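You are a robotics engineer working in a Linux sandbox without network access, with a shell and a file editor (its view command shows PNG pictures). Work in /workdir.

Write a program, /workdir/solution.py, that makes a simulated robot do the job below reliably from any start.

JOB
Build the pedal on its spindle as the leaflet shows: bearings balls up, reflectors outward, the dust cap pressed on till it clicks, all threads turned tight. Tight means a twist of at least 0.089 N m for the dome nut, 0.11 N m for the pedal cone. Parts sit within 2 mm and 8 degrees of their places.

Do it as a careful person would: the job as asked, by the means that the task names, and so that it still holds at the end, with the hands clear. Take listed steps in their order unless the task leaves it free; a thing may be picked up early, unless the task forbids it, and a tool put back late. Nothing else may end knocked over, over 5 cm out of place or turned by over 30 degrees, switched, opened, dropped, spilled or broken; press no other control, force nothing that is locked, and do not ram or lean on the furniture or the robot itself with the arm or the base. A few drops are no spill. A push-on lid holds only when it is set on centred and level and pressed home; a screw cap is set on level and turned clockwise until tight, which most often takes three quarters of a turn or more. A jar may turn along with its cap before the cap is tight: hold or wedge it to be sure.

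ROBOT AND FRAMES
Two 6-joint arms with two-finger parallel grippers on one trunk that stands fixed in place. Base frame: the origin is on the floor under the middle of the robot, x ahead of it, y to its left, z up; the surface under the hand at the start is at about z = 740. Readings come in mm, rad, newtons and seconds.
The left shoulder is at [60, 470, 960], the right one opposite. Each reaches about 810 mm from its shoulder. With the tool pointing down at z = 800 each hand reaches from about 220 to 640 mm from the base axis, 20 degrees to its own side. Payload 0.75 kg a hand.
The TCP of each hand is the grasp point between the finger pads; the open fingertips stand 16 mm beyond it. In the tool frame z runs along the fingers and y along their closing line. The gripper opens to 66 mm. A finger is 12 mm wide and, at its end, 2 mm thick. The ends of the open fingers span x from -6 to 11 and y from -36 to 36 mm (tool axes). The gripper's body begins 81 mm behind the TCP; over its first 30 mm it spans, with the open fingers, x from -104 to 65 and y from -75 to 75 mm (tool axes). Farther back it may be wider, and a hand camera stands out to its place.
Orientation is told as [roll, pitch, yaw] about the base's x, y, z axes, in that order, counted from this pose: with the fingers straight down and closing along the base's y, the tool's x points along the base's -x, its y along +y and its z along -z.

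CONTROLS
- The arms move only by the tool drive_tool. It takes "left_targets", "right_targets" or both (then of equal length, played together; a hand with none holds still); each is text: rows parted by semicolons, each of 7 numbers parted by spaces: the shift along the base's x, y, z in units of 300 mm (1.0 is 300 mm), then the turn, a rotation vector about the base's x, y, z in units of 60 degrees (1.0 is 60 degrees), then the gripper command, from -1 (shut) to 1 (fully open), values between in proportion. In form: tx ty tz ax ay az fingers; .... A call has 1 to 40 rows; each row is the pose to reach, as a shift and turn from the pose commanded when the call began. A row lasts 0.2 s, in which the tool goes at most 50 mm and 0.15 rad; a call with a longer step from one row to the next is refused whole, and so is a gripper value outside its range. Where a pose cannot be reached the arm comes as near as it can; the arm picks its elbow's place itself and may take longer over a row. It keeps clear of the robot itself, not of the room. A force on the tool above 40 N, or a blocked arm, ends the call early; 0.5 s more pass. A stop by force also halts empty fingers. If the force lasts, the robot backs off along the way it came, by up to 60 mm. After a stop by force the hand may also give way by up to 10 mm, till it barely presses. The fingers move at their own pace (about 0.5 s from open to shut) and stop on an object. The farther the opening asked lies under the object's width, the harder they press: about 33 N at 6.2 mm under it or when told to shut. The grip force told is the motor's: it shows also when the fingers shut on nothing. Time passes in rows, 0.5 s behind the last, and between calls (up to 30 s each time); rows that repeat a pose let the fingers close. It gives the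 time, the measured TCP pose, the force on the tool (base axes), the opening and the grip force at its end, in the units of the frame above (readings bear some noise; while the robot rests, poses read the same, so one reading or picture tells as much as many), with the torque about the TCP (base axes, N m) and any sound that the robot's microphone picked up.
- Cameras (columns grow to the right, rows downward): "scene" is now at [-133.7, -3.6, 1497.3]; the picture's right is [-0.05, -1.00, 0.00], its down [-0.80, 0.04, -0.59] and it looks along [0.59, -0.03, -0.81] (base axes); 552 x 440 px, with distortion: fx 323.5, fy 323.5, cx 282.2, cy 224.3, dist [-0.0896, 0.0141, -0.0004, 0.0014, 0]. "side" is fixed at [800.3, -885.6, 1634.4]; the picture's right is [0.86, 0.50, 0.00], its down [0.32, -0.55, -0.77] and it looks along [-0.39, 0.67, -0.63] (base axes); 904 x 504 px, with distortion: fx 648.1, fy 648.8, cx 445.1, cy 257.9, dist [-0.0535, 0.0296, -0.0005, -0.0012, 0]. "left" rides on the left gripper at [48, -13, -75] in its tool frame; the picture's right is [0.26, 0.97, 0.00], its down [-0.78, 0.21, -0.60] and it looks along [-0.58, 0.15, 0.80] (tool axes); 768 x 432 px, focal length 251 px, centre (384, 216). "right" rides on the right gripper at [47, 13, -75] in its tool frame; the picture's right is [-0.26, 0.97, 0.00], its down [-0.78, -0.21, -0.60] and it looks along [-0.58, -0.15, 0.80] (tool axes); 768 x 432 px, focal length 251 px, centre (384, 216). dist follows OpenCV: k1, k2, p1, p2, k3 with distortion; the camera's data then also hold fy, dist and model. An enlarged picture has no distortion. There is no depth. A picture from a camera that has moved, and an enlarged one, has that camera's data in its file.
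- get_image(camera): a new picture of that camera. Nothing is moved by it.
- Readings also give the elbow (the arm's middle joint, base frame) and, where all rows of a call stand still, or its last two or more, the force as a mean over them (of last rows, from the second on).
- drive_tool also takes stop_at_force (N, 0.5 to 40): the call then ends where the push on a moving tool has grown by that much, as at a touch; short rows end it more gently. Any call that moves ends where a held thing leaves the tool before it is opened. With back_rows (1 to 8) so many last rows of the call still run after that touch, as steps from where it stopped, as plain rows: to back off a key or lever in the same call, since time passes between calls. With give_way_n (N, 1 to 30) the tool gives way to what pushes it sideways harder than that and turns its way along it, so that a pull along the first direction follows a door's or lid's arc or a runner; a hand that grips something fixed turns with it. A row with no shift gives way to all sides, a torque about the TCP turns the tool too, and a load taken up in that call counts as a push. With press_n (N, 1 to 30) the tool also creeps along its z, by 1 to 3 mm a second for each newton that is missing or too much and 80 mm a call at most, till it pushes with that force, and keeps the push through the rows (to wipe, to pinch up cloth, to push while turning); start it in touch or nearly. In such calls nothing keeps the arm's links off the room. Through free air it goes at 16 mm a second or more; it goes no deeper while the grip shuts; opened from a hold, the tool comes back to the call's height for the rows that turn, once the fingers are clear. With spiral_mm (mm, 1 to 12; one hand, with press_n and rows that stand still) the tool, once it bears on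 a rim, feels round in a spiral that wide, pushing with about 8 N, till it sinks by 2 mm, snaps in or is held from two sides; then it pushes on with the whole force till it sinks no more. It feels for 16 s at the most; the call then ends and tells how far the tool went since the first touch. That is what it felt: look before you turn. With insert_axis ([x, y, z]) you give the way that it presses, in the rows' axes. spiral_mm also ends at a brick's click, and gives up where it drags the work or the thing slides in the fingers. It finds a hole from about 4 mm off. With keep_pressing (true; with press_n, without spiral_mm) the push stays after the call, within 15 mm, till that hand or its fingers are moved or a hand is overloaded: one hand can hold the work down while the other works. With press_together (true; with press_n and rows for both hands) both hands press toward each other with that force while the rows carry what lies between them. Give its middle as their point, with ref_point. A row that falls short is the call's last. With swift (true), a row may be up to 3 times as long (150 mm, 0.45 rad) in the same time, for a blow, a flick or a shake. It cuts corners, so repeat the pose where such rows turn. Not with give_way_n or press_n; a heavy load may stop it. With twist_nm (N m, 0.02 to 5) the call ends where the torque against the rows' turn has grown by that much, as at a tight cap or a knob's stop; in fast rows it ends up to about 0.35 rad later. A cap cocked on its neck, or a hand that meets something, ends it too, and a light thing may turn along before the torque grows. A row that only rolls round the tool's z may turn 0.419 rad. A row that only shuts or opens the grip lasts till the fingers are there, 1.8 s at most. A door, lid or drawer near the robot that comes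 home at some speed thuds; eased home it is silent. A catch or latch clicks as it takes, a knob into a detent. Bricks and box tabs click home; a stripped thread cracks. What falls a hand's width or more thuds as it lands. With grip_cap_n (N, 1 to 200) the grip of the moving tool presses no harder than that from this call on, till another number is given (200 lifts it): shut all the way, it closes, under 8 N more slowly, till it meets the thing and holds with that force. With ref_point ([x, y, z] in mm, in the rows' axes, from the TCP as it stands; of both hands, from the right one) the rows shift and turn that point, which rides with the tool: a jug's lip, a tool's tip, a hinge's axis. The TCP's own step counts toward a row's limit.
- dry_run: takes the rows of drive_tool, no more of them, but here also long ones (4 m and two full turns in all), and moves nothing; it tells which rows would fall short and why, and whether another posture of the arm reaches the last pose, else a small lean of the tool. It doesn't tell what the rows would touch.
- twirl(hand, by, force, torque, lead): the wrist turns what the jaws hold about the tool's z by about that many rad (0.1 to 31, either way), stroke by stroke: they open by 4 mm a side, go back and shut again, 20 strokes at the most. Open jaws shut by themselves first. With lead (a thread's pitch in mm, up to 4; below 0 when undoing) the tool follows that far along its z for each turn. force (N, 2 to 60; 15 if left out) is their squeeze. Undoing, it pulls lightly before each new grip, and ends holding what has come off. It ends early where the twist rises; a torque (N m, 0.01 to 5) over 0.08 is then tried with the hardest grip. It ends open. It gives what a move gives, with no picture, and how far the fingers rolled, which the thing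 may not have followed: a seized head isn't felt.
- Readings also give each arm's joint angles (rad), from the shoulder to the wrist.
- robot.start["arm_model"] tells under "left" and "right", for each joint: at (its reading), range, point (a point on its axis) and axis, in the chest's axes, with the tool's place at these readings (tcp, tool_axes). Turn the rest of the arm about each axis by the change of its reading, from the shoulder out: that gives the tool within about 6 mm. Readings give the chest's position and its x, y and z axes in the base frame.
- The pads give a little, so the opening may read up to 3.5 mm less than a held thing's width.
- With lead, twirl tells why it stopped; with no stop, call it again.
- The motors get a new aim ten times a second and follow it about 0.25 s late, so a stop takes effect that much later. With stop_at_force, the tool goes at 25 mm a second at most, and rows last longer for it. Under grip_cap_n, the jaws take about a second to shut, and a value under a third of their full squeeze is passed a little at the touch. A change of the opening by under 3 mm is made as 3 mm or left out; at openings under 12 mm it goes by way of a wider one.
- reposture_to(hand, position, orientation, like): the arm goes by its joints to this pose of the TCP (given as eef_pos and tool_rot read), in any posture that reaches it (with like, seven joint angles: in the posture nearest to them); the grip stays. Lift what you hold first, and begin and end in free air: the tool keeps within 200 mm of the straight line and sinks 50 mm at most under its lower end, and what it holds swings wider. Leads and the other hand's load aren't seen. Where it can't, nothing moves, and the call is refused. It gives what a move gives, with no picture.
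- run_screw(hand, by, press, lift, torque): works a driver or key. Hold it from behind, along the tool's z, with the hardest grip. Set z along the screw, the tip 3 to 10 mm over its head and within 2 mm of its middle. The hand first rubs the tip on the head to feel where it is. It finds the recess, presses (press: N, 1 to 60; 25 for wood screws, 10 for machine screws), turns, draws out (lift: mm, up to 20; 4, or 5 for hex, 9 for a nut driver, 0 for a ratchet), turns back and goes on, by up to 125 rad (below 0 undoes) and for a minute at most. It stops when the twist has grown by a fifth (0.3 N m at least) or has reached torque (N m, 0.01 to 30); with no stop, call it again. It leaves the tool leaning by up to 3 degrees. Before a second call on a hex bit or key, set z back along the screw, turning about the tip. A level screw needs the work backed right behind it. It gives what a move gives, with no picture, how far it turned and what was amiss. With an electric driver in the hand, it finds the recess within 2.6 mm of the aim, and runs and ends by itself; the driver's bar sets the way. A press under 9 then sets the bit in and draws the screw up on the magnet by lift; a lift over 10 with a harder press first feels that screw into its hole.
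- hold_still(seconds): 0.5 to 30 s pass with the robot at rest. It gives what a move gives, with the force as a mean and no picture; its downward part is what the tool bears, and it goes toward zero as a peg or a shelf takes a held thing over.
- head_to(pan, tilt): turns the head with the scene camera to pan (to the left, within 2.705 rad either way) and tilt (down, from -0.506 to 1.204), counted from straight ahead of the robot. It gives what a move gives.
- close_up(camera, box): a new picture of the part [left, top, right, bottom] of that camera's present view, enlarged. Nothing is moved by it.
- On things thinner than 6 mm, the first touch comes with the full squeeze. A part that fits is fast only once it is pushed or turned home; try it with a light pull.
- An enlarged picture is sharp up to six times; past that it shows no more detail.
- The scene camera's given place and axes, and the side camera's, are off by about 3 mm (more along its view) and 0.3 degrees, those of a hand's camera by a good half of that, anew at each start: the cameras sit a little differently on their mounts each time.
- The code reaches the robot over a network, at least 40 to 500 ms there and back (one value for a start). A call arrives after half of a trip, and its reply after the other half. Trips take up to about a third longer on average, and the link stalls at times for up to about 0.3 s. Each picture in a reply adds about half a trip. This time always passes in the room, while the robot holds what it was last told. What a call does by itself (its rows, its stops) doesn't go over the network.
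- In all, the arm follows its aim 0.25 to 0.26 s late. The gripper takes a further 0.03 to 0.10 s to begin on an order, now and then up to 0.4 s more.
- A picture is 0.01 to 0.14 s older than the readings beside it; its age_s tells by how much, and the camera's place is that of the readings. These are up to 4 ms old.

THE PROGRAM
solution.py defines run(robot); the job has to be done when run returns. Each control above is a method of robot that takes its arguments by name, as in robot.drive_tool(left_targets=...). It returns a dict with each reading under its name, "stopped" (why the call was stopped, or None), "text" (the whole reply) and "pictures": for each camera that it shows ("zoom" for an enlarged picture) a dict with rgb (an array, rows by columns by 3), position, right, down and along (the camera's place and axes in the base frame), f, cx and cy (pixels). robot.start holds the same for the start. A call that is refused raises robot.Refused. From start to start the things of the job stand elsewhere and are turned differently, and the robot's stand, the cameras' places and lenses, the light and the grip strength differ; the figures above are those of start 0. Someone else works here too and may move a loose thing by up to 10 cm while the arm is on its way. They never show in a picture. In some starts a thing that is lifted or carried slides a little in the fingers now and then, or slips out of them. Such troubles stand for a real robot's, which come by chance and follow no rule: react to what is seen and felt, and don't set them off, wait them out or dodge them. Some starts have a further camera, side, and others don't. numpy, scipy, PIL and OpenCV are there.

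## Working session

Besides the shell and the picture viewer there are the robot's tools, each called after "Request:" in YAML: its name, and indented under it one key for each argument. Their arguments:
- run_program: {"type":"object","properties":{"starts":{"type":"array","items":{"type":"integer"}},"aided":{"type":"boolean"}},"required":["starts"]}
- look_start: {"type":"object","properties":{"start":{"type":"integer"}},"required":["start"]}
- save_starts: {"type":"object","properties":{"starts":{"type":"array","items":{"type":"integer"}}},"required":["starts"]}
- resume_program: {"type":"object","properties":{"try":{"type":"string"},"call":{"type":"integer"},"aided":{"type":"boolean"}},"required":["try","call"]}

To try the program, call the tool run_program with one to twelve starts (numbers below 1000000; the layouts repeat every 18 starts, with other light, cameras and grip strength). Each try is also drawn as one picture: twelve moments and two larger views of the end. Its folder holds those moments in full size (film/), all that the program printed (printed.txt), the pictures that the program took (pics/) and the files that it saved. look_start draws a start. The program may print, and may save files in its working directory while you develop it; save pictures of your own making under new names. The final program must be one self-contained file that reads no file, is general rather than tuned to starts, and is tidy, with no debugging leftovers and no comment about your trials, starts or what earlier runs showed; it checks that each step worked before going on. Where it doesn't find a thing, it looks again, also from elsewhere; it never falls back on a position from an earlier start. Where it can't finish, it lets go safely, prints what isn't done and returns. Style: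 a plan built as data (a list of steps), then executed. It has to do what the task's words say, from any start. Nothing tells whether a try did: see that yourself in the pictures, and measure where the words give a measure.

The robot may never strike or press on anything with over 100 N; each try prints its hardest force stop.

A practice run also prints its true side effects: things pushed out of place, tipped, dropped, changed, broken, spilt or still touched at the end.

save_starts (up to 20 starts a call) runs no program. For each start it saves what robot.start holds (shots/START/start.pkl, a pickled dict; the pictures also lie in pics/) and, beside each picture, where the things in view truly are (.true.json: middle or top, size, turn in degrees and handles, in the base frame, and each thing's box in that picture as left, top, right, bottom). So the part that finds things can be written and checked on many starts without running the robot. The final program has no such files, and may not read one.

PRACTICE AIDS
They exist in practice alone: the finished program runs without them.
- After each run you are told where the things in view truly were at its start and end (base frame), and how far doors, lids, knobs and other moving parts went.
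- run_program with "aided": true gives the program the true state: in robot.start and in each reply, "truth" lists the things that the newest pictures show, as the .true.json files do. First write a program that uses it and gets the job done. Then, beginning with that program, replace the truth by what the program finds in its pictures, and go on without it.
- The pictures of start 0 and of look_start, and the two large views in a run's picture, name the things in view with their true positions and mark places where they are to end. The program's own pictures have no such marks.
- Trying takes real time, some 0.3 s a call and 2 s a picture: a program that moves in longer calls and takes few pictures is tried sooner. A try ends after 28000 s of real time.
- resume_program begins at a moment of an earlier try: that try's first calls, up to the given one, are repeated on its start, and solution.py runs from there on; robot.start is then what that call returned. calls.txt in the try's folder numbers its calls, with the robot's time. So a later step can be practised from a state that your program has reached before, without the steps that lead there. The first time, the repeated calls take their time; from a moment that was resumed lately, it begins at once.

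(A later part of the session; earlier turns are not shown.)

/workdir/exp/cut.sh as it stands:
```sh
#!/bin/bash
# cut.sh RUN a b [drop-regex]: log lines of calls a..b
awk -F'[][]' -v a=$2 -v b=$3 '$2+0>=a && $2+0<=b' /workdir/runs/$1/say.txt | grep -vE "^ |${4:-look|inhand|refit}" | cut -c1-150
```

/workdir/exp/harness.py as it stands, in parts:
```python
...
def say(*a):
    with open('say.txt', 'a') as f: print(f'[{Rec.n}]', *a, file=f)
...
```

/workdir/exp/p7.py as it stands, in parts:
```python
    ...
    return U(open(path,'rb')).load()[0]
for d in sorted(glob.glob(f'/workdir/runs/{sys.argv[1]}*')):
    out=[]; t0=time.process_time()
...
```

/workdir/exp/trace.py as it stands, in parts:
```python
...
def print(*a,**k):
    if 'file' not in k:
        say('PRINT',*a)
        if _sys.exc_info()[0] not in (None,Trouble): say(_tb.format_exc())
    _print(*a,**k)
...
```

Request:
run_program:
  starts: [72,73,75,76,77,79,81,83,84,85,86,89]
  aided: true

```text
start 72: the program ran to its end; ended at 2877 s after 1757 calls; force stops 7, the hardest at 41 N; side effects: pedal frame is still touched; picture: runs/042_start72/film.png
truly, at the start (base frame, mm): pedal spindle middle [371.0, -68.0, 805.0], turned -86.0 degrees; blue seal middle [313.0, -188.0, 758.0], turned -95.0 degrees; pedal bearing middle [308.0, -245.0, 760.0], turned -95.0 degrees; studded end plate middle [484.0, 87.0, 789.0], turned -7.0 degrees; pedal barrel middle [431.0, 136.0, 782.0], turned 151.0 degrees; rubber tread block middle [378.0, 132.0, 782.0], turned 58.0 degrees; amber reflector middle [418.0, -334.0, 779.0], turned -95.0 degrees; rubber tread block middle [484.0, 163.0, 782.0], turned -27.0 degrees; amber reflector middle [413.0, -382.0, 779.0], turned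 -95.0 degrees; outer end plate middle [379.0, 280.0, 762.0], turned -99.0 degrees; pedal washer middle [303.0, -305.0, 759.0], turned -95.0 degrees; pedal washer middle [298.0, -359.0, 759.0], turned -95.0 degrees; pedal bearing middle [362.0, -305.0, 760.0], turned -95.0 degrees; dome nut middle [369.0, -272.0, 756.0], turned -50.0 degrees; dome nut middle [376.0, -228.0, 756.0], turned -180.0 degrees; pedal cone middle [358.0, -175.0, 753.0], turned 104.0 degrees
truly, at the end (base frame, mm): pedal spindle middle [309.0, -12.0, 805.0], turned -82.0 degrees; blue seal middle [311.0, -116.0, 741.0], turned 108.0 degrees; pedal bearing middle [308.0, -43.0, 785.0], turned -82.0 degrees; studded end plate middle [309.0, -14.0, 932.0], turned 98.0 degrees; pedal barrel middle [431.0, 136.0, 782.0], turned 151.0 degrees; rubber tread block middle [378.0, 132.0, 782.0], turned 58.0 degrees; amber reflector middle [418.0, -334.0, 779.0], turned -95.0 degrees; rubber tread block middle [484.0, 163.0, 782.0], turned -27.0 degrees; amber reflector middle [413.0, -382.0, 779.0], turned -95.0 degrees; outer end plate middle [379.0, 280.0, 762.0], turned -99.0 degrees; pedal washer middle [303.0, -305.0, 759.0], turned -95.0 degrees; pedal washer middle [298.0, -359.0, 759.0], turned -95.0 degrees; pedal bearing middle [362.0, -305.0, 760.0], turned -95.0 degrees; dome nut middle [369.0, -272.0, 756.0], turned -50.0 degrees; dome nut middle [376.0, -228.0, 756.0], turned -180.0 degrees; pedal cone middle [358.0, -175.0, 753.0], turned 104.0 degrees
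fit the seal: test drop
fit the seal: the fingers missed the seal
fit the seal: the fingers missed the seal
fit the seal: the fingers missed the seal
fit the seal: the fingers missed the seal
fit the seal: the fingers missed the seal
fit the seal: the fingers missed the seal
fit the inner bearing: test drop
fit the inner bearing: the bearing was not found
fit the inner bearing: the bearing was not found
fit the inner bearing: the bearing was not found
fit the inner bearing: the bearing was not found
fit the inner bearing: the bearing was not found
fit the inner bearing: the bearing was not found
fit the studded plate: test drop
fit the studded plate: stopped in row 8 (right hand): the held thing left the tool; the commanded pose is now the measured one
fit the studded plate: the studded plate would not go on
fit the studded plate: the studded plate is not in its seat
fit the studded plate: the studded plate would not go on
fit the studded plate: the studded plate is not in its seat

start 73: the program ran to its end; ended at 3456 s after 2022 calls; force stops 9, the hardest at 40 N; side effects: pedal cap is still touched; picture: runs/042_start73/film.png
truly, at the start (base frame, mm): pedal spindle middle [522.0, -14.0, 805.0], turned -58.0 degrees; blue seal middle [370.0, -141.0, 758.0], turned -102.0 degrees; pedal bearing middle [358.0, -197.0, 760.0], turned -102.0 degrees; studded end plate middle [642.0, 215.0, 785.0], turned -9.0 degrees; pedal barrel middle [528.0, 149.0, 782.0], turned -177.0 degrees; rubber tread block middle [509.0, 237.0, 782.0], turned 75.0 degrees; amber reflector middle [457.0, -298.0, 779.0], turned -102.0 degrees; rubber tread block middle [473.0, 177.0, 782.0], turned -170.0 degrees; amber reflector middle [447.0, -345.0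, 779.0], turned -102.0 degrees; outer end plate middle [479.0, 298.0, 762.0], turned -104.0 degrees; pedal washer middle [346.0, -255.0, 759.0], turned -102.0 degrees; pedal washer middle [335.0, -309.0, 759.0], turned -102.0 degrees; pedal bearing middle [405.0, -262.0, 760.0], turned -102.0 degrees; dome nut middle [456.0, -229.0, 756.0], turned 90.0 degrees; dome nut middle [400.0, -203.0, 756.0], turned -46.0 degrees; pedal cone middle [310.0, -201.0, 744.0], turned -75.0 degrees
truly, at the end (base frame, mm): pedal spindle middle [324.0, 2.0, 805.0], turned -53.0 degrees; blue seal middle [324.0, 1.0, 775.0], turned -83.0 degrees; pedal bearing middle [324.0, 1.0, 780.0], turned -83.0 degrees; studded end plate middle [324.0, 2.0, 823.0], turned -54.0 degrees; pedal barrel middle [375.0, 47.0, 762.0], turned 136.0 degrees; rubber tread block middle [304.0, 29.0, 818.0], turned 127.0 degrees; amber reflector middle [330.0, -86.0, 742.0], turned 125.0 degrees; rubber tread block middle [343.0, -25.0, 818.0], turned -53.0 degrees; amber reflector middle [449.0, -346.0, 779.0], turned -101.0 degrees; outer end plate middle [352.0, 34.0, 781.0], turned -51.0 degrees; pedal washer middle [347.0, -256.0, 759.0], turned -101.0 degrees; pedal washer middle [336.0, -310.0, 759.0], turned -101.0 degrees; pedal bearing middle [392.0, -221.0, 752.0], turned -30.0 degrees; dome nut middle [456.0, -229.0, 756.0], turned 90.0 degrees; dome nut middle [441.0, -183.0, 756.0], turned -60.0 degrees; pedal cone middle [401.0, -172.0, 753.0], turned 55.0 degrees
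bring the jig within reach: the jig is not where it was
fit the seal: test drop
fit the inner bearing: test drop
fit the studded plate: test drop
fit the barrel: test drop
fit the barrel: the barrel was not found
fit the barrel: the barrel was not found
fit the barrel: the barrel was not found
fit the barrel: the barrel was not found
fit the barrel: the barrel was not found
fit the barrel: the barrel was not found
fit the second tread block: test drop
fit the first reflector: test drop
fit the first reflector: no way to take the reflector was found
fit the first reflector: no way to take the reflector was found
fit the first reflector: no way to take the reflector was found
fit the first reflector: no way to take the reflector was found
fit the first reflector: no way to take the reflector was found
fit the first reflector: no way to take the reflector was found
fit the second reflector: no way to take the reflector was found
fit the second reflector: no way to take the reflector was found
fit the second reflector: no way to take the reflector was found
fit the second reflector: no way to take the reflector was found
fit the second reflector: no way to take the reflector was found
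fit the second reflector: no way to take the reflector was found
fit the second reflector: no way to take the reflector was found
fit the outer plate: test drop
fit the outer plate: no way to take the outer plate was found
fit the outer plate: no way to take the outer plate was found
fit the outer plate: the outer plate was not found
fit the outer plate: no way to take the outer plate was found
fit the outer plate: no way to take the outer plate was found
fit the outer plate: the outer plate was not found
screw on the first dome nut: test drop
fit the outer bearing: test drop
screw on the cone: test drop
press on the dust cap: test drop

start 75: the program ran to its end; ended at 2661 s after 1913 calls; force stops 1, the hardest at 40 N; side effects: pedal cap is still touched; picture: runs/042_start75/film.png
truly, at the start (base frame, mm): pedal spindle middle [457.0, -59.0, 805.0], turned 179.0 degrees; blue seal middle [443.0, -171.0, 758.0], turned -83.0 degrees; pedal bearing middle [450.0, -228.0, 760.0], turned -83.0 degrees; studded end plate middle [610.0, 89.0, 780.0], turned 79.0 degrees; pedal barrel middle [408.0, 196.0, 782.0], turned -152.0 degrees; rubber tread block middle [476.0, 241.0, 782.0], turned -8.0 degrees; amber reflector middle [576.0, -293.0, 779.0], turned -83.0 degrees; rubber tread block middle [465.0, 166.0, 782.0], turned -40.0 degrees; amber reflector middle [582.0, -340.0, 779.0], turned -83.0 degrees; outer end plate middle [384.0, 292.0, 762.0], turned -81.0 degrees; pedal washer middle [458.0, -287.0, 759.0], turned -83.0 degrees; pedal washer middle [464.0, -342.0, 759.0], turned -83.0 degrees; pedal bearing middle [515.0, -275.0, 760.0], turned -83.0 degrees; dome nut middle [510.0, -185.0, 756.0], turned 15.0 degrees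; dome nut middle [545.0, -262.0, 756.0], turned -175.0 degrees; pedal cone middle [512.0, -393.0, 744.0], turned -77.0 degrees
truly, at the end (base frame, mm): pedal spindle middle [344.0, 1.0, 805.0], turned 179.0 degrees; blue seal middle [344.0, 1.0, 775.0], turned -59.0 degrees; pedal bearing middle [345.0, 1.0, 780.0], turned -60.0 degrees; studded end plate middle [344.0, 1.0, 823.0], turned -1.0 degrees; pedal barrel middle [344.0, 0.0, 818.0], turned -153.0 degrees; rubber tread block middle [377.0, 0.0, 818.0], turned 1.0 degrees; amber reflector middle [302.0, 0.0, 821.0], turned -179.0 degrees; rubber tread block middle [310.0, 1.0, 818.0], turned -179.0 degrees; amber reflector middle [385.0, 0.0, 821.0], turned -180.0 degrees; outer end plate middle [344.0, 1.0, 855.0], turned 0.0 degrees; pedal washer middle [312.0, 1.0, 855.0], turned -53.0 degrees; pedal washer middle [387.0, -2.0, 855.0], turned -32.0 degrees; pedal bearing middle [372.0, -142.0, 743.0], turned -89.0 degrees; dome nut middle [340.0, -26.0, 769.0], turned 130.0 degrees; dome nut middle [545.0, -262.0, 756.0], turned -175.0 degrees; pedal cone middle [380.0, -183.0, 744.0], turned -22.0 degrees
fit the studded plate: the jig is not where it was
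fit the second tread block: test drop
fit the second washer: test drop
fit the second washer: no way to take the washer was found
fit the second washer: the washer was not found
fit the second washer: the washer was not found
fit the second washer: no way to take the washer was found
fit the second washer: no way to take the washer was found
fit the second washer: the washer was not found
screw on the first dome nut: test drop
screw on the first dome nut: the dome nut was not found
screw on the first dome nut: the dome nut is not where it was
screw on the first dome nut: the dome nut was not found
screw on the first dome nut: the dome nut was not found
screw on the first dome nut: the dome nut was not found
screw on the first dome nut: the dome nut was not found
fit the outer bearing: test drop
screw on the cone: test drop
screw on the cone: the fingers missed the cone
screw on the cone: the fingers missed the cone
screw on the cone: the fingers missed the cone
screw on the cone: the fingers missed the cone
screw on the cone: the fingers missed the cone
press on the dust cap: test drop

start 76: the program ran to its end; ended at 3383 s after 1941 calls; force stops 0; side effects: pedal cap is still touched; picture: runs/042_start76/film.png
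truly, at the start (base frame, mm): pedal spindle middle [434.0, -35.0, 805.0], turned 154.0 degrees; blue seal middle [324.0, -164.0, 758.0], turned -88.0 degrees; pedal bearing middle [326.0, -221.0, 760.0], turned -88.0 degrees; studded end plate middle [518.0, 292.0, 785.0], turned 149.0 degrees; pedal barrel middle [387.0, 261.0, 782.0], turned 116.0 degrees; rubber tread block middle [377.0, 174.0, 782.0], turned -156.0 degrees; amber reflector middle [446.0, -296.0, 779.0], turned -88.0 degrees; rubber tread block middle [334.0, 132.0, 782.0], turned -90.0 degrees; amber reflector middle [448.0, -344.0, 779.0], turned -88.0 degrees; outer end plate middle [335.0, 289.0, 762.0], turned -90.0 degrees; pedal washer middle [328.0, -281.0, 759.0], turned -88.0 degrees; pedal washer middle [330.0, -336.0, 759.0], turned -88.0 degrees; pedal bearing middle [387.0, -273.0, 760.0], turned -88.0 degrees; dome nut middle [460.0, -244.0, 756.0], turned 164.0 degrees; dome nut middle [359.0, -177.0, 756.0], turned 33.0 degrees; pedal cone middle [296.0, -386.0, 750.0], turned -67.0 degrees
truly, at the end (base frame, mm): pedal spindle middle [326.0, 4.0, 805.0], turned 154.0 degrees; blue seal middle [326.0, 4.0, 776.0], turned -85.0 degrees; pedal bearing middle [324.0, -228.0, 758.0], turned -78.0 degrees; studded end plate middle [326.0, 5.0, 822.0], turned 155.0 degrees; pedal barrel middle [396.0, 137.0, 758.0], turned -92.0 degrees; rubber tread block middle [377.0, 174.0, 782.0], turned -156.0 degrees; amber reflector middle [446.0, -296.0, 779.0], turned -88.0 degrees; rubber tread block middle [326.0, 86.0, 768.0], turned 141.0 degrees; amber reflector middle [448.0, -344.0, 779.0], turned -88.0 degrees; outer end plate middle [327.0, 248.0, 760.0], turned -74.0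 degrees; pedal washer middle [328.0, -281.0, 759.0], turned -88.0 degrees; pedal washer middle [330.0, -335.0, 759.0], turned -88.0 degrees; pedal bearing middle [500.0, -99.0, 743.0], turned 37.0 degrees; dome nut middle [413.0, -159.0, 756.0], turned -179.0 degrees; dome nut middle [359.0, -177.0, 756.0], turned 33.0 degrees; pedal cone middle [362.0, -101.0, 744.0], turned -148.0 degrees
fit the inner bearing: test drop
fit the inner bearing: the bearing was not found
fit the inner bearing: the bearing was not found
fit the inner bearing: the bearing was not found
fit the inner bearing: no way to take the bearing was found
fit the inner bearing: the bearing was not found
fit the inner bearing: the bearing was not found
fit the barrel: test drop
fit the barrel: the barrel was not found
fit the barrel: the barrel is not where it was
fit the barrel: the barrel was not found
fit the barrel: the barrel was not found
fit the barrel: the barrel was not found
fit the barrel: the barrel was not found
fit the first tread block: test drop
fit the first tread block: no way to take the tread block was found
fit the first tread block: no way to take the tread block was found
fit the first tread block: the tread block is not where it was
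fit the first tread block: no way to take the tread block was found
fit the first tread block: no way to take the tread block was found
fit the first tread block: no way to take the tread block was found
fit the second tread block: no way to take the tread block was found
fit the second tread block: no way to take the tread block was found
fit the second tread block: no way to take the tread block was found
fit the second tread block: no way to take the tread block was found
fit the second tread block: no way to take the tread block was found
fit the second tread block: no way to take the tread block was found
fit the second tread block: no way to take the tread block was found
fit the outer plate: test drop
fit the outer plate: no way to take the outer plate was found
fit the outer plate: no way to take the outer plate was found
fit the outer plate: no way to take the outer plate was found
fit the outer plate: no way to take the outer plate was found
fit the outer plate: no way to take the outer plate was found
fit the outer plate: no way to take the outer plate was found
screw on the first dome nut: test drop
fit the outer bearing: test drop
screw on the cone: test drop
press on the dust cap: test drop

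start 77: the program ran to its end; ended at 2967 s after 1999 calls; force stops 0; side effects: pedal cap is still touched; picture: runs/042_start77/film.png
truly, at the start (base frame, mm): pedal spindle middle [477.0, 121.0, 805.0], turned -22.0 degrees; blue seal middle [467.0, -67.0, 758.0], turned -77.0 degrees; pedal bearing middle [480.0, -123.0, 760.0], turned -77.0 degrees; studded end plate middle [584.0, 470.0, 785.0], turned 47.0 degrees; pedal barrel middle [491.0, 278.0, 782.0], turned 11.0 degrees; rubber tread block middle [498.0, 322.0, 782.0], turned -117.0 degrees; amber reflector middle [612.0, -174.0, 779.0], turned -77.0 degrees; rubber tread block middle [464.0, 371.0, 782.0], turned 103.0 degrees; amber reflector middle [623.0, -221.0, 779.0], turned -77.0 degrees; outer end plate middle [411.0, 428.0, 762.0], turned -81.0 degrees; pedal washer middle [494.0, -181.0, 759.0], turned -77.0 degrees; pedal washer middle [506.0, -235.0, 759.0], turned -77.0 degrees; pedal bearing middle [550.0, -163.0, 760.0], turned -77.0 degrees; dome nut middle [579.0, -138.0, 756.0], turned -100.0 degrees; dome nut middle [522.0, -92.0, 756.0], turned 27.0 degrees; pedal cone middle [608.0, -269.0, 750.0], turned 7.0 degrees
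truly, at the end (base frame, mm): pedal spindle middle [422.0, 99.0, 805.0], turned -22.0 degrees; blue seal middle [422.0, 99.0, 775.0], turned -21.0 degrees; pedal bearing middle [422.0, 99.0, 780.0], turned 44.0 degrees; studded end plate middle [422.0, 99.0, 823.0], turned -22.0 degrees; pedal barrel middle [422.0, 99.0, 818.0], turned -13.0 degrees; rubber tread block middle [498.0, 323.0, 782.0], turned -116.0 degrees; amber reflector middle [611.0, -175.0, 779.0], turned -77.0 degrees; rubber tread block middle [452.0, 126.0, 795.0], turned -3.0 degrees; amber reflector middle [622.0, -222.0, 779.0], turned -77.0 degrees; outer end plate middle [422.0, 99.0, 855.0], turned -22.0 degrees; pedal washer middle [451.0, 87.0, 855.0], turned -111.0 degrees; pedal washer middle [392.0, 111.0, 855.0], turned -71.0 degrees; pedal bearing middle [550.0, -163.0, 760.0], turned -77.0 degrees; dome nut middle [514.0, 77.0, 747.0], turned 68.0 degrees; dome nut middle [522.0, -92.0, 756.0], turned 27.0 degrees; pedal cone middle [327.0, 206.0, 744.0], turned 176.0 degrees
fit the seal: test drop
fit the inner bearing: test drop
fit the inner bearing: no way to take the bearing was found
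fit the inner bearing: the bearing was not found
fit the inner bearing: the bearing was not found
fit the inner bearing: no way to take the bearing was found
fit the inner bearing: no way to take the bearing was found
fit the inner bearing: the bearing is not in its seat
fit the studded plate: test drop
fit the first tread block: test drop
fit the first tread block: the tread block is not where it was
fit the first tread block: the tread block is not where it was
fit the first tread block: the tread block is not where it was
fit the first tread block: the tread block is not where it was
fit the first tread block: the tread block is not where it was
fit the first tread block: the tread block is not where it was
fit the second tread block: the tread block is not where it was
fit the second tread block: the tread block is not where it was
fit the second tread block: the tread block is not where it was
fit the second tread block: the tread block is not where it was
fit the second tread block: the tread block is not where it was
fit the second tread block: the tread block is not where it was
fit the second tread block: the tread block is not where it was
fit the second washer: test drop
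screw on the first dome nut: test drop
screw on the first dome nut: no way to take the dome nut was found
screw on the first dome nut: no way to take the dome nut was found
screw on the first dome nut: no way to take the dome nut was found
screw on the first dome nut: no way to take the dome nut was found
screw on the first dome nut: no way to take the dome nut was found
screw on the first dome nut: no way to take the dome nut was found
fit the outer bearing: no way to take the bearing was found
fit the outer bearing: the bearing was not found
fit the outer bearing: the bearing was not found
fit the outer bearing: the bearing was not found
fit the outer bearing: the bearing was not found
fit the outer bearing: no way to take the bearing was found
fit the outer bearing: the bearing was not found
screw on the cone: test drop
press on the dust cap: test drop

start 79: the program ran to its end; ended at 2722 s after 1752 calls; force stops 0; side effects: pedal cap is still touched; picture: runs/042_start79/film.png
truly, at the start (base frame, mm): pedal spindle middle [443.0, 11.0, 805.0], turned -102.0 degrees; blue seal middle [403.0, -135.0, 758.0], turned -87.0 degrees; pedal bearing middle [406.0, -192.0, 760.0], turned -87.0 degrees; studded end plate middle [605.0, 296.0, 749.0], turned -80.0 degrees; pedal barrel middle [453.0, 211.0, 782.0], turned 36.0 degrees; rubber tread block middle [450.0, 271.0, 782.0], turned -88.0 degrees; amber reflector middle [526.0, -266.0, 779.0], turned -87.0 degrees; rubber tread block middle [447.0, 159.0, 782.0], turned 27.0 degrees; amber reflector middle [529.0, -314.0, 779.0], turned -87.0 degrees; outer end plate middle [400.0, 314.0, 762.0], turned -90.0 degrees; pedal washer middle [408.0, -252.0, 759.0], turned -87.0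 degrees; pedal washer middle [411.0, -307.0, 759.0], turned -87.0 degrees; pedal bearing middle [467.0, -244.0, 760.0], turned -87.0 degrees; dome nut middle [521.0, -226.0, 756.0], turned -28.0 degrees; dome nut middle [470.0, -126.0, 756.0], turned -26.0 degrees; pedal cone middle [546.0, -354.0, 749.0], turned -13.0 degrees
truly, at the end (base frame, mm): pedal spindle middle [328.0, 1.0, 805.0], turned -112.0 degrees; blue seal middle [328.0, 1.0, 776.0], turned -82.0 degrees; pedal bearing middle [402.0, -201.0, 758.0], turned -84.0 degrees; studded end plate middle [327.0, 1.0, 822.0], turned -111.0 degrees; pedal barrel middle [328.0, 1.0, 818.0], turned 19.0 degrees; rubber tread block middle [315.0, -31.0, 818.0], turned -111.0 degrees; amber reflector middle [313.0, -38.0, 821.0], turned -111.0 degrees; rubber tread block middle [425.0, 200.0, 761.0], turned 22.0 degrees; amber reflector middle [529.0, -314.0, 779.0], turned -87.0 degrees; outer end plate middle [327.0, 1.0, 855.0], turned -111.0 degrees; pedal washer middle [316.0, -29.0, 855.0], turned -47.0 degrees; pedal washer middle [339.0, 31.0, 855.0], turned -151.0 degrees; pedal bearing middle [335.0, -162.0, 743.0], turned -59.0 degrees; dome nut middle [436.0, -149.0, 756.0], turned -180.0 degrees; dome nut middle [470.0, -126.0, 756.0], turned -26.0 degrees; pedal cone middle [446.0, -209.0, 753.0], turned 92.0 degrees
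fit the inner bearing: test drop
fit the inner bearing: the bearing was not found
fit the inner bearing: the bearing was not found
fit the inner bearing: the bearing was not found
fit the inner bearing: the bearing was not found
fit the inner bearing: the bearing was not found
fit the inner bearing: the bearing was not found
fit the studded plate: test drop
fit the studded plate: the fingers missed the studded plate
fit the studded plate: the studded plate is not where it was
fit the studded plate: the fingers missed the studded plate
fit the studded plate: the fingers missed the studded plate
fit the second tread block: test drop
fit the second tread block: the tread block could not be made out
fit the second tread block: the tread block could not be made out
fit the second tread block: the tread block could not be made out
fit the second tread block: the tread block could not be made out
fit the second tread block: the tread block could not be made out
fit the second tread block: the tread block could not be made out
fit the outer plate: test drop
fit the outer plate: matmul: Input operand 1 does not have enough dimensions (has 0, gufunc core with signature (n?,k),(k,m?)->(n?,m?) requires 1)
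screw on the first dome nut: test drop
fit the outer bearing: test drop
screw on the cone: test drop
press on the dust cap: test drop

start 81: the program ran to its end; ended at 2707 s after 1653 calls; force stops 3, the hardest at 47 N; side effects: pedal cap is still touched; picture: runs/042_start81/film.png
truly, at the start (base frame, mm): pedal spindle middle [426.0, -55.0, 805.0], turned -82.0 degrees; blue seal middle [415.0, -218.0, 758.0], turned -87.0 degrees; pedal bearing middle [418.0, -275.0, 760.0], turned -87.0 degrees; studded end plate middle [609.0, 245.0, 791.0], turned 147.0 degrees; pedal barrel middle [531.0, 97.0, 782.0], turned 73.0 degrees; rubber tread block middle [465.0, 154.0, 782.0], turned 87.0 degrees; amber reflector middle [539.0, -348.0, 779.0], turned -87.0 degrees; rubber tread block middle [560.0, 151.0, 782.0], turned 74.0 degrees; amber reflector middle [542.0, -396.0, 779.0], turned -87.0 degrees; outer end plate middle [469.0, 243.0, 762.0], turned -93.0 degrees; pedal washer middle [422.0, -335.0, 759.0], turned -87.0 degrees; pedal washer middle [425.0, -390.0, 759.0], turned -87.0 degrees; pedal bearing middle [480.0, -326.0, 760.0], turned -87.0 degrees; dome nut middle [459.0, -233.0, 756.0], turned 115.0 degrees; dome nut middle [477.0, -265.0, 756.0], turned -87.0 degrees; pedal cone middle [422.0, -440.0, 750.0], turned -68.0 degrees
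truly, at the end (base frame, mm): pedal spindle middle [339.0, -28.0, 805.0], turned -78.0 degrees; blue seal middle [339.0, -28.0, 775.0], turned -78.0 degrees; pedal bearing middle [339.0, -28.0, 780.0], turned -51.0 degrees; studded end plate middle [339.0, -28.0, 823.0], turned 102.0 degrees; pedal barrel middle [550.0, 57.0, 758.0], turned 19.0 degrees; rubber tread block middle [346.0, -61.0, 818.0], turned -80.0 degrees; amber reflector middle [347.0, -70.0, 821.0], turned -80.0 degrees; rubber tread block middle [331.0, 5.0, 818.0], turned 103.0 degrees; amber reflector middle [330.0, 13.0, 821.0], turned -77.0 degrees; outer end plate middle [397.0, 248.0, 743.0], turned -82.0 degrees; pedal washer middle [422.0, -335.0, 759.0], turned -87.0 degrees; pedal washer middle [425.0, -390.0, 759.0], turned -87.0 degrees; pedal bearing middle [468.0, -143.0, 743.0], turned -60.0 degrees; dome nut middle [426.0, -145.0, 747.0], turned 120.0 degrees; dome nut middle [477.0, -265.0, 756.0], turned -87.0 degrees; pedal cone middle [326.0, -162.0, 744.0], turned 57.0 degrees
fit the studded plate: no way to take the studded plate was found
fit the barrel: test drop
fit the barrel: the barrel was not found
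fit the barrel: the barrel was not found
fit the barrel: the barrel was not found
fit the barrel: the barrel was not found
fit the barrel: the barrel was not found
fit the barrel: the barrel was not found
fit the second reflector: test drop
fit the outer plate: test drop
fit the outer plate: no way to take the outer plate was found
fit the outer plate: no way to take the outer plate was found
fit the outer plate: no way to take the outer plate was found
fit the outer plate: no way to take the outer plate was found
fit the outer plate: no way to take the outer plate was found
fit the outer plate: no way to take the outer plate was found
screw on the first dome nut: test drop
fit the outer bearing: test drop
screw on the cone: test drop
screw on the cone: the cone is not where it was
screw on the cone: the cone is not where it was
press on the dust cap: test drop

start 83: the program ran to its end; ended at 2629 s after 1810 calls; force stops 0; side effects: none; picture: runs/042_start83/film.png
truly, at the start (base frame, mm): pedal spindle middle [419.0, 78.0, 805.0], turned 149.0 degrees; blue seal middle [334.0, -63.0, 758.0], turned -92.0 degrees; pedal bearing middle [332.0, -120.0, 760.0], turned -92.0 degrees; studded end plate middle [557.0, 352.0, 780.0], turned 87.0 degrees; pedal barrel middle [483.0, 235.0, 782.0], turned 73.0 degrees; rubber tread block middle [426.0, 345.0, 782.0], turned -78.0 degrees; amber reflector middle [446.0, -205.0, 779.0], turned -92.0 degrees; rubber tread block middle [415.0, 233.0, 782.0], turned 4.0 degrees; amber reflector middle [444.0, -253.0, 779.0], turned -92.0 degrees; outer end plate middle [372.0, 380.0, 762.0], turned -92.0 degrees; pedal washer middle [330.0, -180.0, 759.0], turned -92.0 degrees; pedal washer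 middle [328.0, -235.0, 759.0], turned -92.0 degrees; pedal bearing middle [389.0, -178.0, 760.0], turned -92.0 degrees; dome nut middle [467.0, -111.0, 756.0], turned -75.0 degrees; dome nut middle [406.0, -129.0, 756.0], turned 63.0 degrees; pedal cone middle [338.0, -286.0, 750.0], turned -4.0 degrees
truly, at the end (base frame, mm): pedal spindle middle [419.0, 78.0, 805.0], turned 149.0 degrees; blue seal middle [419.0, 79.0, 776.0], turned -90.0 degrees; pedal bearing middle [327.0, -114.0, 758.0], turned -116.0 degrees; studded end plate middle [420.0, 78.0, 822.0], turned -31.0 degrees; pedal barrel middle [420.0, 78.0, 818.0], turned 41.0 degrees; rubber tread block middle [391.0, 95.0, 818.0], turned 148.0 degrees; amber reflector middle [385.0, 99.0, 821.0], turned -33.0 degrees; rubber tread block middle [273.0, -6.0, 752.0], turned 38.0 degrees; amber reflector middle [444.0, -253.0, 779.0], turned -92.0 degrees; outer end plate middle [419.0, 78.0, 855.0], turned -31.0 degrees; pedal washer middle [392.0, 94.0, 855.0], turned 178.0 degrees; pedal washer middle [447.0, 61.0, 855.0], turned 81.0 degrees; pedal bearing middle [322.0, 0.0, 743.0], turned -2.0 degrees; dome nut middle [467.0, -111.0, 756.0], turned -75.0 degrees; dome nut middle [302.0, 30.0, 747.0], turned 90.0 degrees; pedal cone middle [292.0, 159.0, 744.0], turned -120.0 degrees
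fit the inner bearing: test drop
fit the inner bearing: the bearing was not found
fit the inner bearing: no way to take the bearing was found
fit the inner bearing: the bearing was not found
fit the inner bearing: the bearing is not where it was
fit the inner bearing: the bearing was not found
fit the inner bearing: the bearing was not found
fit the second tread block: test drop
fit the second tread block: no way to take the tread block was found
fit the second tread block: no way to take the tread block was found
fit the second tread block: the tread block could not be made out
fit the second tread block: the tread block could not be made out
fit the second tread block: the tread block could not be made out
fit the second tread block: the tread block could not be made out
fit the second washer: test drop
screw on the first dome nut: test drop
fit the outer bearing: test drop
screw on the cone: test drop
press on the dust cap: test drop
press on the dust cap: no way to take the dust cap was found
press on the dust cap: the dust cap is not where it was
press on the dust cap: the dust cap was not found
press on the dust cap: the dust cap is not where it was
press on the dust cap: the dust cap is not where it was
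press on the dust cap: the dust cap was not found

start 84: the program ran to its end; ended at 3423 s after 1968 calls; force stops 0; side effects: pedal cap is still touched; picture: runs/042_start84/film.png
truly, at the start (base frame, mm): pedal spindle middle [366.0, 28.0, 805.0], turned -125.0 degrees; blue seal middle [351.0, -124.0, 758.0], turned -81.0 degrees; pedal bearing middle [361.0, -181.0, 760.0], turned -81.0 degrees; studded end plate middle [446.0, 395.0, 780.0], turned 9.0 degrees; pedal barrel middle [348.0, 189.0, 782.0], turned -112.0 degrees; rubber tread block middle [305.0, 232.0, 782.0], turned -113.0 degrees; amber reflector middle [489.0, -241.0, 779.0], turned -81.0 degrees; rubber tread block middle [353.0, 268.0, 782.0], turned -137.0 degrees; amber reflector middle [497.0, -288.0, 779.0], turned -81.0 degrees; outer end plate middle [262.0, 332.0, 762.0], turned -62.0 degrees; pedal washer middle [370.0, -240.0, 759.0], turned -81.0 degrees; pedal washer middle [379.0, -294.0, 759.0], turned -81.0 degrees; pedal bearing middle [428.0, -226.0, 760.0], turned -81.0 degrees; dome nut middle [435.0, -117.0, 756.0], turned 47.0 degrees; dome nut middle [408.0, -184.0, 756.0], turned 96.0 degrees; pedal cone middle [340.0, -334.0, 744.0], turned -59.0 degrees
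truly, at the end (base frame, mm): pedal spindle middle [312.0, 5.0, 805.0], turned -132.0 degrees; blue seal middle [312.0, 5.0, 775.0], turned -72.0 degrees; pedal bearing middle [312.0, 5.0, 780.0], turned 90.0 degrees; studded end plate middle [313.0, 5.0, 822.0], turned 48.0 degrees; pedal barrel middle [312.0, 5.0, 818.0], turned -137.0 degrees; rubber tread block middle [290.0, -20.0, 818.0], turned -133.0 degrees; amber reflector middle [285.0, -26.0, 821.0], turned -130.0 degrees; rubber tread block middle [335.0, 29.0, 818.0], turned 50.0 degrees; amber reflector middle [340.0, 36.0, 821.0], turned -132.0 degrees; outer end plate middle [313.0, 5.0, 855.0], turned -131.0 degrees; pedal washer middle [291.0, -19.0, 855.0], turned -90.0 degrees; pedal washer middle [326.0, 37.0, 855.0], turned 72.0 degrees; pedal bearing middle [376.0, -122.0, 752.0], turned -64.0 degrees; dome nut middle [398.0, 154.0, 747.0], turned 60.0 degrees; dome nut middle [408.0, -184.0, 756.0], turned 97.0 degrees; pedal cone middle [426.0, 125.0, 744.0], turned 121.0 degrees
fit the inner bearing: test drop
fit the studded plate: test drop
fit the first tread block: test drop
fit the second tread block: test drop
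fit the first reflector: test drop
fit the first washer: test drop
fit the second washer: test drop
fit the second washer: the washer was not found
fit the second washer: the washer was not found
fit the second washer: the washer was not found
fit the second washer: the washer was not found
fit the second washer: the washer was not found
fit the second washer: the washer was not found
screw on the first dome nut: test drop
screw on the first dome nut: no way to take the dome nut was found
fit the outer bearing: test drop
fit the outer bearing: the bearing is not where it was
fit the outer bearing: the fingers missed the bearing
fit the outer bearing: the fingers missed the bearing
fit the outer bearing: the fingers missed the bearing
fit the outer bearing: no way to take the bearing was found
fit the outer bearing: the fingers missed the bearing
screw on the cone: test drop
press on the dust cap: test drop

start 85: the program ran to its end; ended at 1288 s after 1126 calls; force stops 0; side effects: pedal cap is still touched; picture: runs/042_start85/film.png
truly, at the start (base frame, mm): pedal spindle middle [454.0, 6.0, 805.0], turned -137.0 degrees; blue seal middle [372.0, -154.0, 758.0], turned -88.0 degrees; pedal bearing middle [374.0, -211.0, 760.0], turned -88.0 degrees; studded end plate middle [551.0, 288.0, 785.0], turned -144.0 degrees; pedal barrel middle [369.0, 160.0, 782.0], turned 86.0 degrees; rubber tread block middle [432.0, 166.0, 782.0], turned 6.0 degrees; amber reflector middle [493.0, -288.0, 779.0], turned -88.0 degrees; rubber tread block middle [491.0, 162.0, 782.0], turned -2.0 degrees; amber reflector middle [494.0, -336.0, 779.0], turned -88.0 degrees; outer end plate middle [377.0, 300.0, 762.0], turned -88.0 degrees; pedal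 washer middle [375.0, -271.0, 759.0], turned -88.0 degrees; pedal washer middle [377.0, -326.0, 759.0], turned -88.0 degrees; pedal bearing middle [434.0, -265.0, 760.0], turned -88.0 degrees; dome nut middle [498.0, -254.0, 756.0], turned 27.0 degrees; dome nut middle [453.0, -218.0, 756.0], turned 127.0 degrees; pedal cone middle [509.0, -392.0, 744.0], turned -31.0 degrees
truly, at the end (base frame, mm): pedal spindle middle [324.0, -7.0, 805.0], turned -136.0 degrees; blue seal middle [324.0, -8.0, 775.0], turned -76.0 degrees; pedal bearing middle [324.0, -7.0, 780.0], turned -81.0 degrees; studded end plate middle [324.0, -7.0, 823.0], turned -135.0 degrees; pedal barrel middle [324.0, -7.0, 818.0], turned 71.0 degrees; rubber tread block middle [348.0, 16.0, 818.0], turned 45.0 degrees; amber reflector middle [296.0, -36.0, 821.0], turned -134.0 degrees; rubber tread block middle [301.0, -31.0, 818.0], turned -134.0 degrees; amber reflector middle [354.0, 23.0, 821.0], turned -135.0 degrees; outer end plate middle [324.0, -7.0, 855.0], turned -135.0 degrees; pedal washer middle [302.0, -30.0, 855.0], turned -40.0 degrees; pedal washer middle [347.0, 15.0, 855.0], turned 60.0 degrees; pedal bearing middle [456.0, -79.0, 743.0], turned -59.0 degrees; dome nut middle [405.0, -173.0, 756.0], turned 60.0 degrees; dome nut middle [453.0, -218.0, 756.0], turned 127.0 degrees; pedal cone middle [285.0, -173.0, 744.0], turned 10.0 degrees
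fit the studded plate: test drop
fit the first reflector: test drop
fit the second reflector: test drop
screw on the first dome nut: test drop
fit the outer bearing: test drop
screw on the cone: test drop
screw on the cone: the fingers missed the cone
screw on the cone: the cone is not where it was
press on the dust cap: test drop

start 86: the program ran to its end; ended at 3031 s after 1889 calls; force stops 1, the hardest at 40 N; side effects: pedal cap is still touched; picture: runs/042_start86/film.png
truly, at the start (base frame, mm): pedal spindle middle [483.0, 64.0, 805.0], turned 59.0 degrees; blue seal middle [449.0, -99.0, 758.0], turned -76.0 degrees; pedal bearing middle [463.0, -154.0, 760.0], turned -76.0 degrees; studded end plate middle [511.0, 379.0, 789.0], turned 9.0 degrees; pedal barrel middle [462.0, 285.0, 782.0], turned -100.0 degrees; rubber tread block middle [416.0, 297.0, 782.0], turned -127.0 degrees; amber reflector middle [596.0, -203.0, 779.0], turned -76.0 degrees; rubber tread block middle [378.0, 235.0, 782.0], turned 35.0 degrees; amber reflector middle [607.0, -250.0, 779.0], turned -76.0 degrees; outer end plate middle [356.0, 346.0, 762.0], turned -76.0 degrees; pedal washer middle [477.0, -212.0, 759.0], turned -76.0 degrees; pedal washer middle [491.0, -266.0, 759.0], turned -76.0 degrees; pedal bearing middle [533.0, -193.0, 760.0], turned -76.0 degrees; dome nut middle [501.0, -116.0, 756.0], turned 40.0 degrees; dome nut middle [527.0, -149.0, 756.0], turned 25.0 degrees; pedal cone middle [530.0, -317.0, 744.0], turned 125.0 degrees
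truly, at the end (base frame, mm): pedal spindle middle [348.0, -23.0, 805.0], turned 54.0 degrees; blue seal middle [348.0, -23.0, 775.0], turned -37.0 degrees; pedal bearing middle [348.0, -23.0, 780.0], turned -66.0 degrees; studded end plate middle [348.0, -24.0, 823.0], turned 54.0 degrees; pedal barrel middle [348.0, -24.0, 818.0], turned -112.0 degrees; rubber tread block middle [367.0, 3.0, 818.0], turned 55.0 degrees; amber reflector middle [372.0, 10.0, 821.0], turned -125.0 degrees; rubber tread block middle [329.0, -50.0, 818.0], turned -125.0 degrees; amber reflector middle [324.0, -57.0, 821.0], turned -125.0 degrees; outer end plate middle [348.0, -24.0, 855.0], turned 54.0 degrees; pedal washer middle [366.0, 2.0, 855.0], turned 47.0 degrees; pedal washer middle [329.0, -50.0, 855.0], turned -36.0 degrees; pedal bearing middle [529.0, -200.0, 758.0], turned -61.0 degrees; dome nut middle [501.0, -116.0, 756.0], turned 40.0 degrees; dome nut middle [391.0, -146.0, 747.0], turned 0.0 degrees; pedal cone middle [403.0, -184.0, 744.0], turned -7.0 degrees
fit the inner bearing: test drop
fit the studded plate: test drop
fit the barrel: test drop
fit the first tread block: test drop
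fit the first tread block: the tread block is not where it was
fit the second reflector: test drop
fit the first washer: test drop
fit the first washer: stopped in row 4 (right hand): the held thing left the tool; the commanded pose is now the measured one
fit the first washer: stopped in row 4 (right hand): the held thing left the tool; the commanded pose is now the measured one
screw on the first dome nut: test drop
fit the outer bearing: test drop
fit the outer bearing: the bearing was not found
fit the outer bearing: the bearing was not found
fit the outer bearing: the bearing was not found
fit the outer bearing: the bearing was not found
fit the outer bearing: the bearing was not found
fit the outer bearing: the bearing was not found
screw on the cone: test drop
press on the dust cap: test drop

start 89: the program ran to its end; ended at 1725 s after 1269 calls; force stops 0; side effects: pedal cap is still touched; picture: runs/042_start89/film.png
truly, at the start (base frame, mm): pedal spindle middle [411.0, 19.0, 805.0], turned -103.0 degrees; blue seal middle [468.0, -122.0, 758.0], turned -78.0 degrees; pedal bearing middle [480.0, -178.0, 760.0], turned -78.0 degrees; studded end plate middle [592.0, 142.0, 780.0], turned 81.0 degrees; pedal barrel middle [403.0, 226.0, 782.0], turned 11.0 degrees; rubber tread block middle [450.0, 260.0, 782.0], turned -109.0 degrees; amber reflector middle [610.0, -233.0, 779.0], turned -78.0 degrees; rubber tread block middle [467.0, 202.0, 782.0], turned 164.0 degrees; amber reflector middle [620.0, -280.0, 779.0], turned -78.0 degrees; outer end plate middle [393.0, 330.0, 762.0], turned -79.0 degrees; pedal washer middle [492.0, -237.0, 759.0], turned -78.0 degrees; pedal washer middle [503.0, -291.0, 759.0],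 turned -78.0 degrees; pedal bearing middle [548.0, -220.0, 760.0], turned -78.0 degrees; dome nut middle [600.0, -190.0, 756.0], turned 49.0 degrees; dome nut middle [521.0, -129.0, 756.0], turned 49.0 degrees; pedal cone middle [512.0, -333.0, 753.0], turned -125.0 degrees
truly, at the end (base frame, mm): pedal spindle middle [360.0, -35.0, 805.0], turned -106.0 degrees; blue seal middle [360.0, -35.0, 775.0], turned -75.0 degrees; pedal bearing middle [360.0, -35.0, 780.0], turned -47.0 degrees; studded end plate middle [360.0, -35.0, 823.0], turned 73.0 degrees; pedal barrel middle [360.0, -35.0, 818.0], turned -49.0 degrees; rubber tread block middle [370.0, -4.0, 818.0], turned 72.0 degrees; amber reflector middle [347.0, -75.0, 821.0], turned -105.0 degrees; rubber tread block middle [350.0, -67.0, 818.0], turned -108.0 degrees; amber reflector middle [373.0, 4.0, 821.0], turned 72.0 degrees; outer end plate middle [360.0, -35.0, 855.0], turned 73.0 degrees; pedal washer middle [350.0, -66.0, 855.0], turned -68.0 degrees; pedal washer middle [369.0, -5.0, 855.0], turned -59.0 degrees; pedal bearing middle [507.0, -178.0, 752.0], turned -72.0 degrees; dome nut middle [600.0, -190.0, 756.0], turned 49.0 degrees; dome nut middle [412.0, -184.0, 747.0], turned 60.0 degrees; pedal cone middle [423.0, -223.0, 744.0], turned -28.0 degrees
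fit the barrel: test drop
fit the second tread block: test drop
fit the first reflector: test drop
fit the second reflector: test drop
fit the first washer: test drop
screw on the first dome nut: test drop
fit the outer bearing: test drop
fit the outer bearing: no way to take the bearing was found
fit the outer bearing: no way to take the bearing was found
fit the outer bearing: no way to take the bearing was found
fit the outer bearing: no way to take the bearing was found
fit the outer bearing: no way to take the bearing was found
fit the outer bearing: no way to take the bearing was found
screw on the cone: test drop
screw on the cone: the fingers missed the cone
screw on the cone: the fingers missed the cone
screw on the cone: the fingers missed the cone
screw on the cone: the fingers missed the cone
screw on the cone: the fingers missed the cone
press on the dust cap: test drop
```

```bash
cd /workdir
cat > exp/dr.py <<'EOF'
"dr.py NNN: the outcome of each injected drop"
import sys,re,glob
for d in sorted(glob.glob(f'/workdir/runs/{sys.argv[1]}*')):
    cur=None
    for l in open(d+'/say.txt'):
        if 'DROPPED' in l: cur=[re.sub(r'NOTE DROPPED |row |from ','',l.strip()),0,'']
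        elif cur and 'RECOVER' in l: cur[1]+=1
        elif 'RESULT' in l:
            if cur and (cur[1]>1 or 'False' in l or len(sys.argv)>2): print(d[-2:],cur[0],'rec',cur[1],*l.split()[-2:])
            cur=None
EOF
python3 exp/dr.py 042; ./exp/cut.sh 042_start72 60 100 'bands|travel| look ' | cut -c1-150 | sed -n '/DROPPED/,/PRINT.*missed/p'
```

```text
72 [100] seal 6/12 [315 -122 911] rec 6 False 174
72 [276] bearing 11/14 [310 -37 909] rec 6 False 749
72 [1025] studded plate 3/11 [433 83 921] rec 6 say('NOTE RESULT',i,step.title,ok,Rec.n-Rec.since)
73 [501] barrel 8/11 [376 37 949] rec 6 False 638
73 [1316] reflector 10/12 [358 -57 934] rec 6 False 98
73 [1477] outer plate 15/18 [339 23 910] rec 6 False 265
75 [743] washer 18/18 [378 -4 907] rec 6 False 374
75 [1117] dome nut 16/20 [340 -34 911] rec 6 False 503
75 [1682] cone 14/19 [389 -118 911] rec 6 True 193
76 [159] bearing 4/14 [328 -218 910] rec 6 False 487
76 [716] barrel 7/12 [357 117 938] rec 6 False 545
76 [1260] tread block 15/20 [307 41 955] rec 6 False 112
76 [1455] outer plate 6/19 [335 239 909] rec 6 False 248
77 [116] bearing 6/18 [471 -89 909] rec 6 False 412
77 [786] tread block 17/21 [455 121 981] rec 6 False 136
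77 [1228] dome nut 16/41 [492 -89 910] rec 6 False 108
79 [155] bearing 2/13 [405 -190 855] rec 6 False 572
79 [728] studded plate 14/29 [555 376 914] rec 5 True 274
79 [1116] tread block 7/7 [435 154 848] rec 6 False 151
79 [1320] outer plate 1/7 [392 306 777] rec 2 True 91
81 [282] barrel 1/11 [541 93 886] rec 6 False 689
81 [1268] outer plate 1/16 [474 239 834] rec 6 False 80
81 [1467] cone 18/19 [342 -37 912] rec 3 True 156
83 [127] bearing 1/13 [331 -122 836] rec 6 False 538
83 [823] tread block 10/11 [444 65 952] rec 6 False 231
83 [1568] dust cap 4/12 [440 -65 916] rec 6 False 259
84 [960] washer 21/23 [333 26 910] rec 6 False 653
84 [1613] dome nut 11/28 [390 -91 911] rec 2 True 83
84 [1700] bearing 8/15 [380 -124 912] rec 6 False 177
85 [969] cone 2/25 [502 -391 852] rec 3 True 130
86 [343] tread block 9/31 [353 244 933] rec 2 True 182
86 [853] washer 6/7 [480 -207 802] rec 3 True 123
86 [1084] bearing 3/14 [536 -186 887] rec 6 False 674
89 [923] bearing 6/15 [508 -172 909] rec 6 False 100
89 [1023] cone 14/22 [420 -156 909] rec 6 True 204
[100] NOTE DROPPED seal row 6/12 from [315 -122 911]
[100] TROUBLE test drop
[100] PRINT fit the seal: test drop
[100] RECOVER 1 TRUE [2 -103 1] tilt 180 yaw -170
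```

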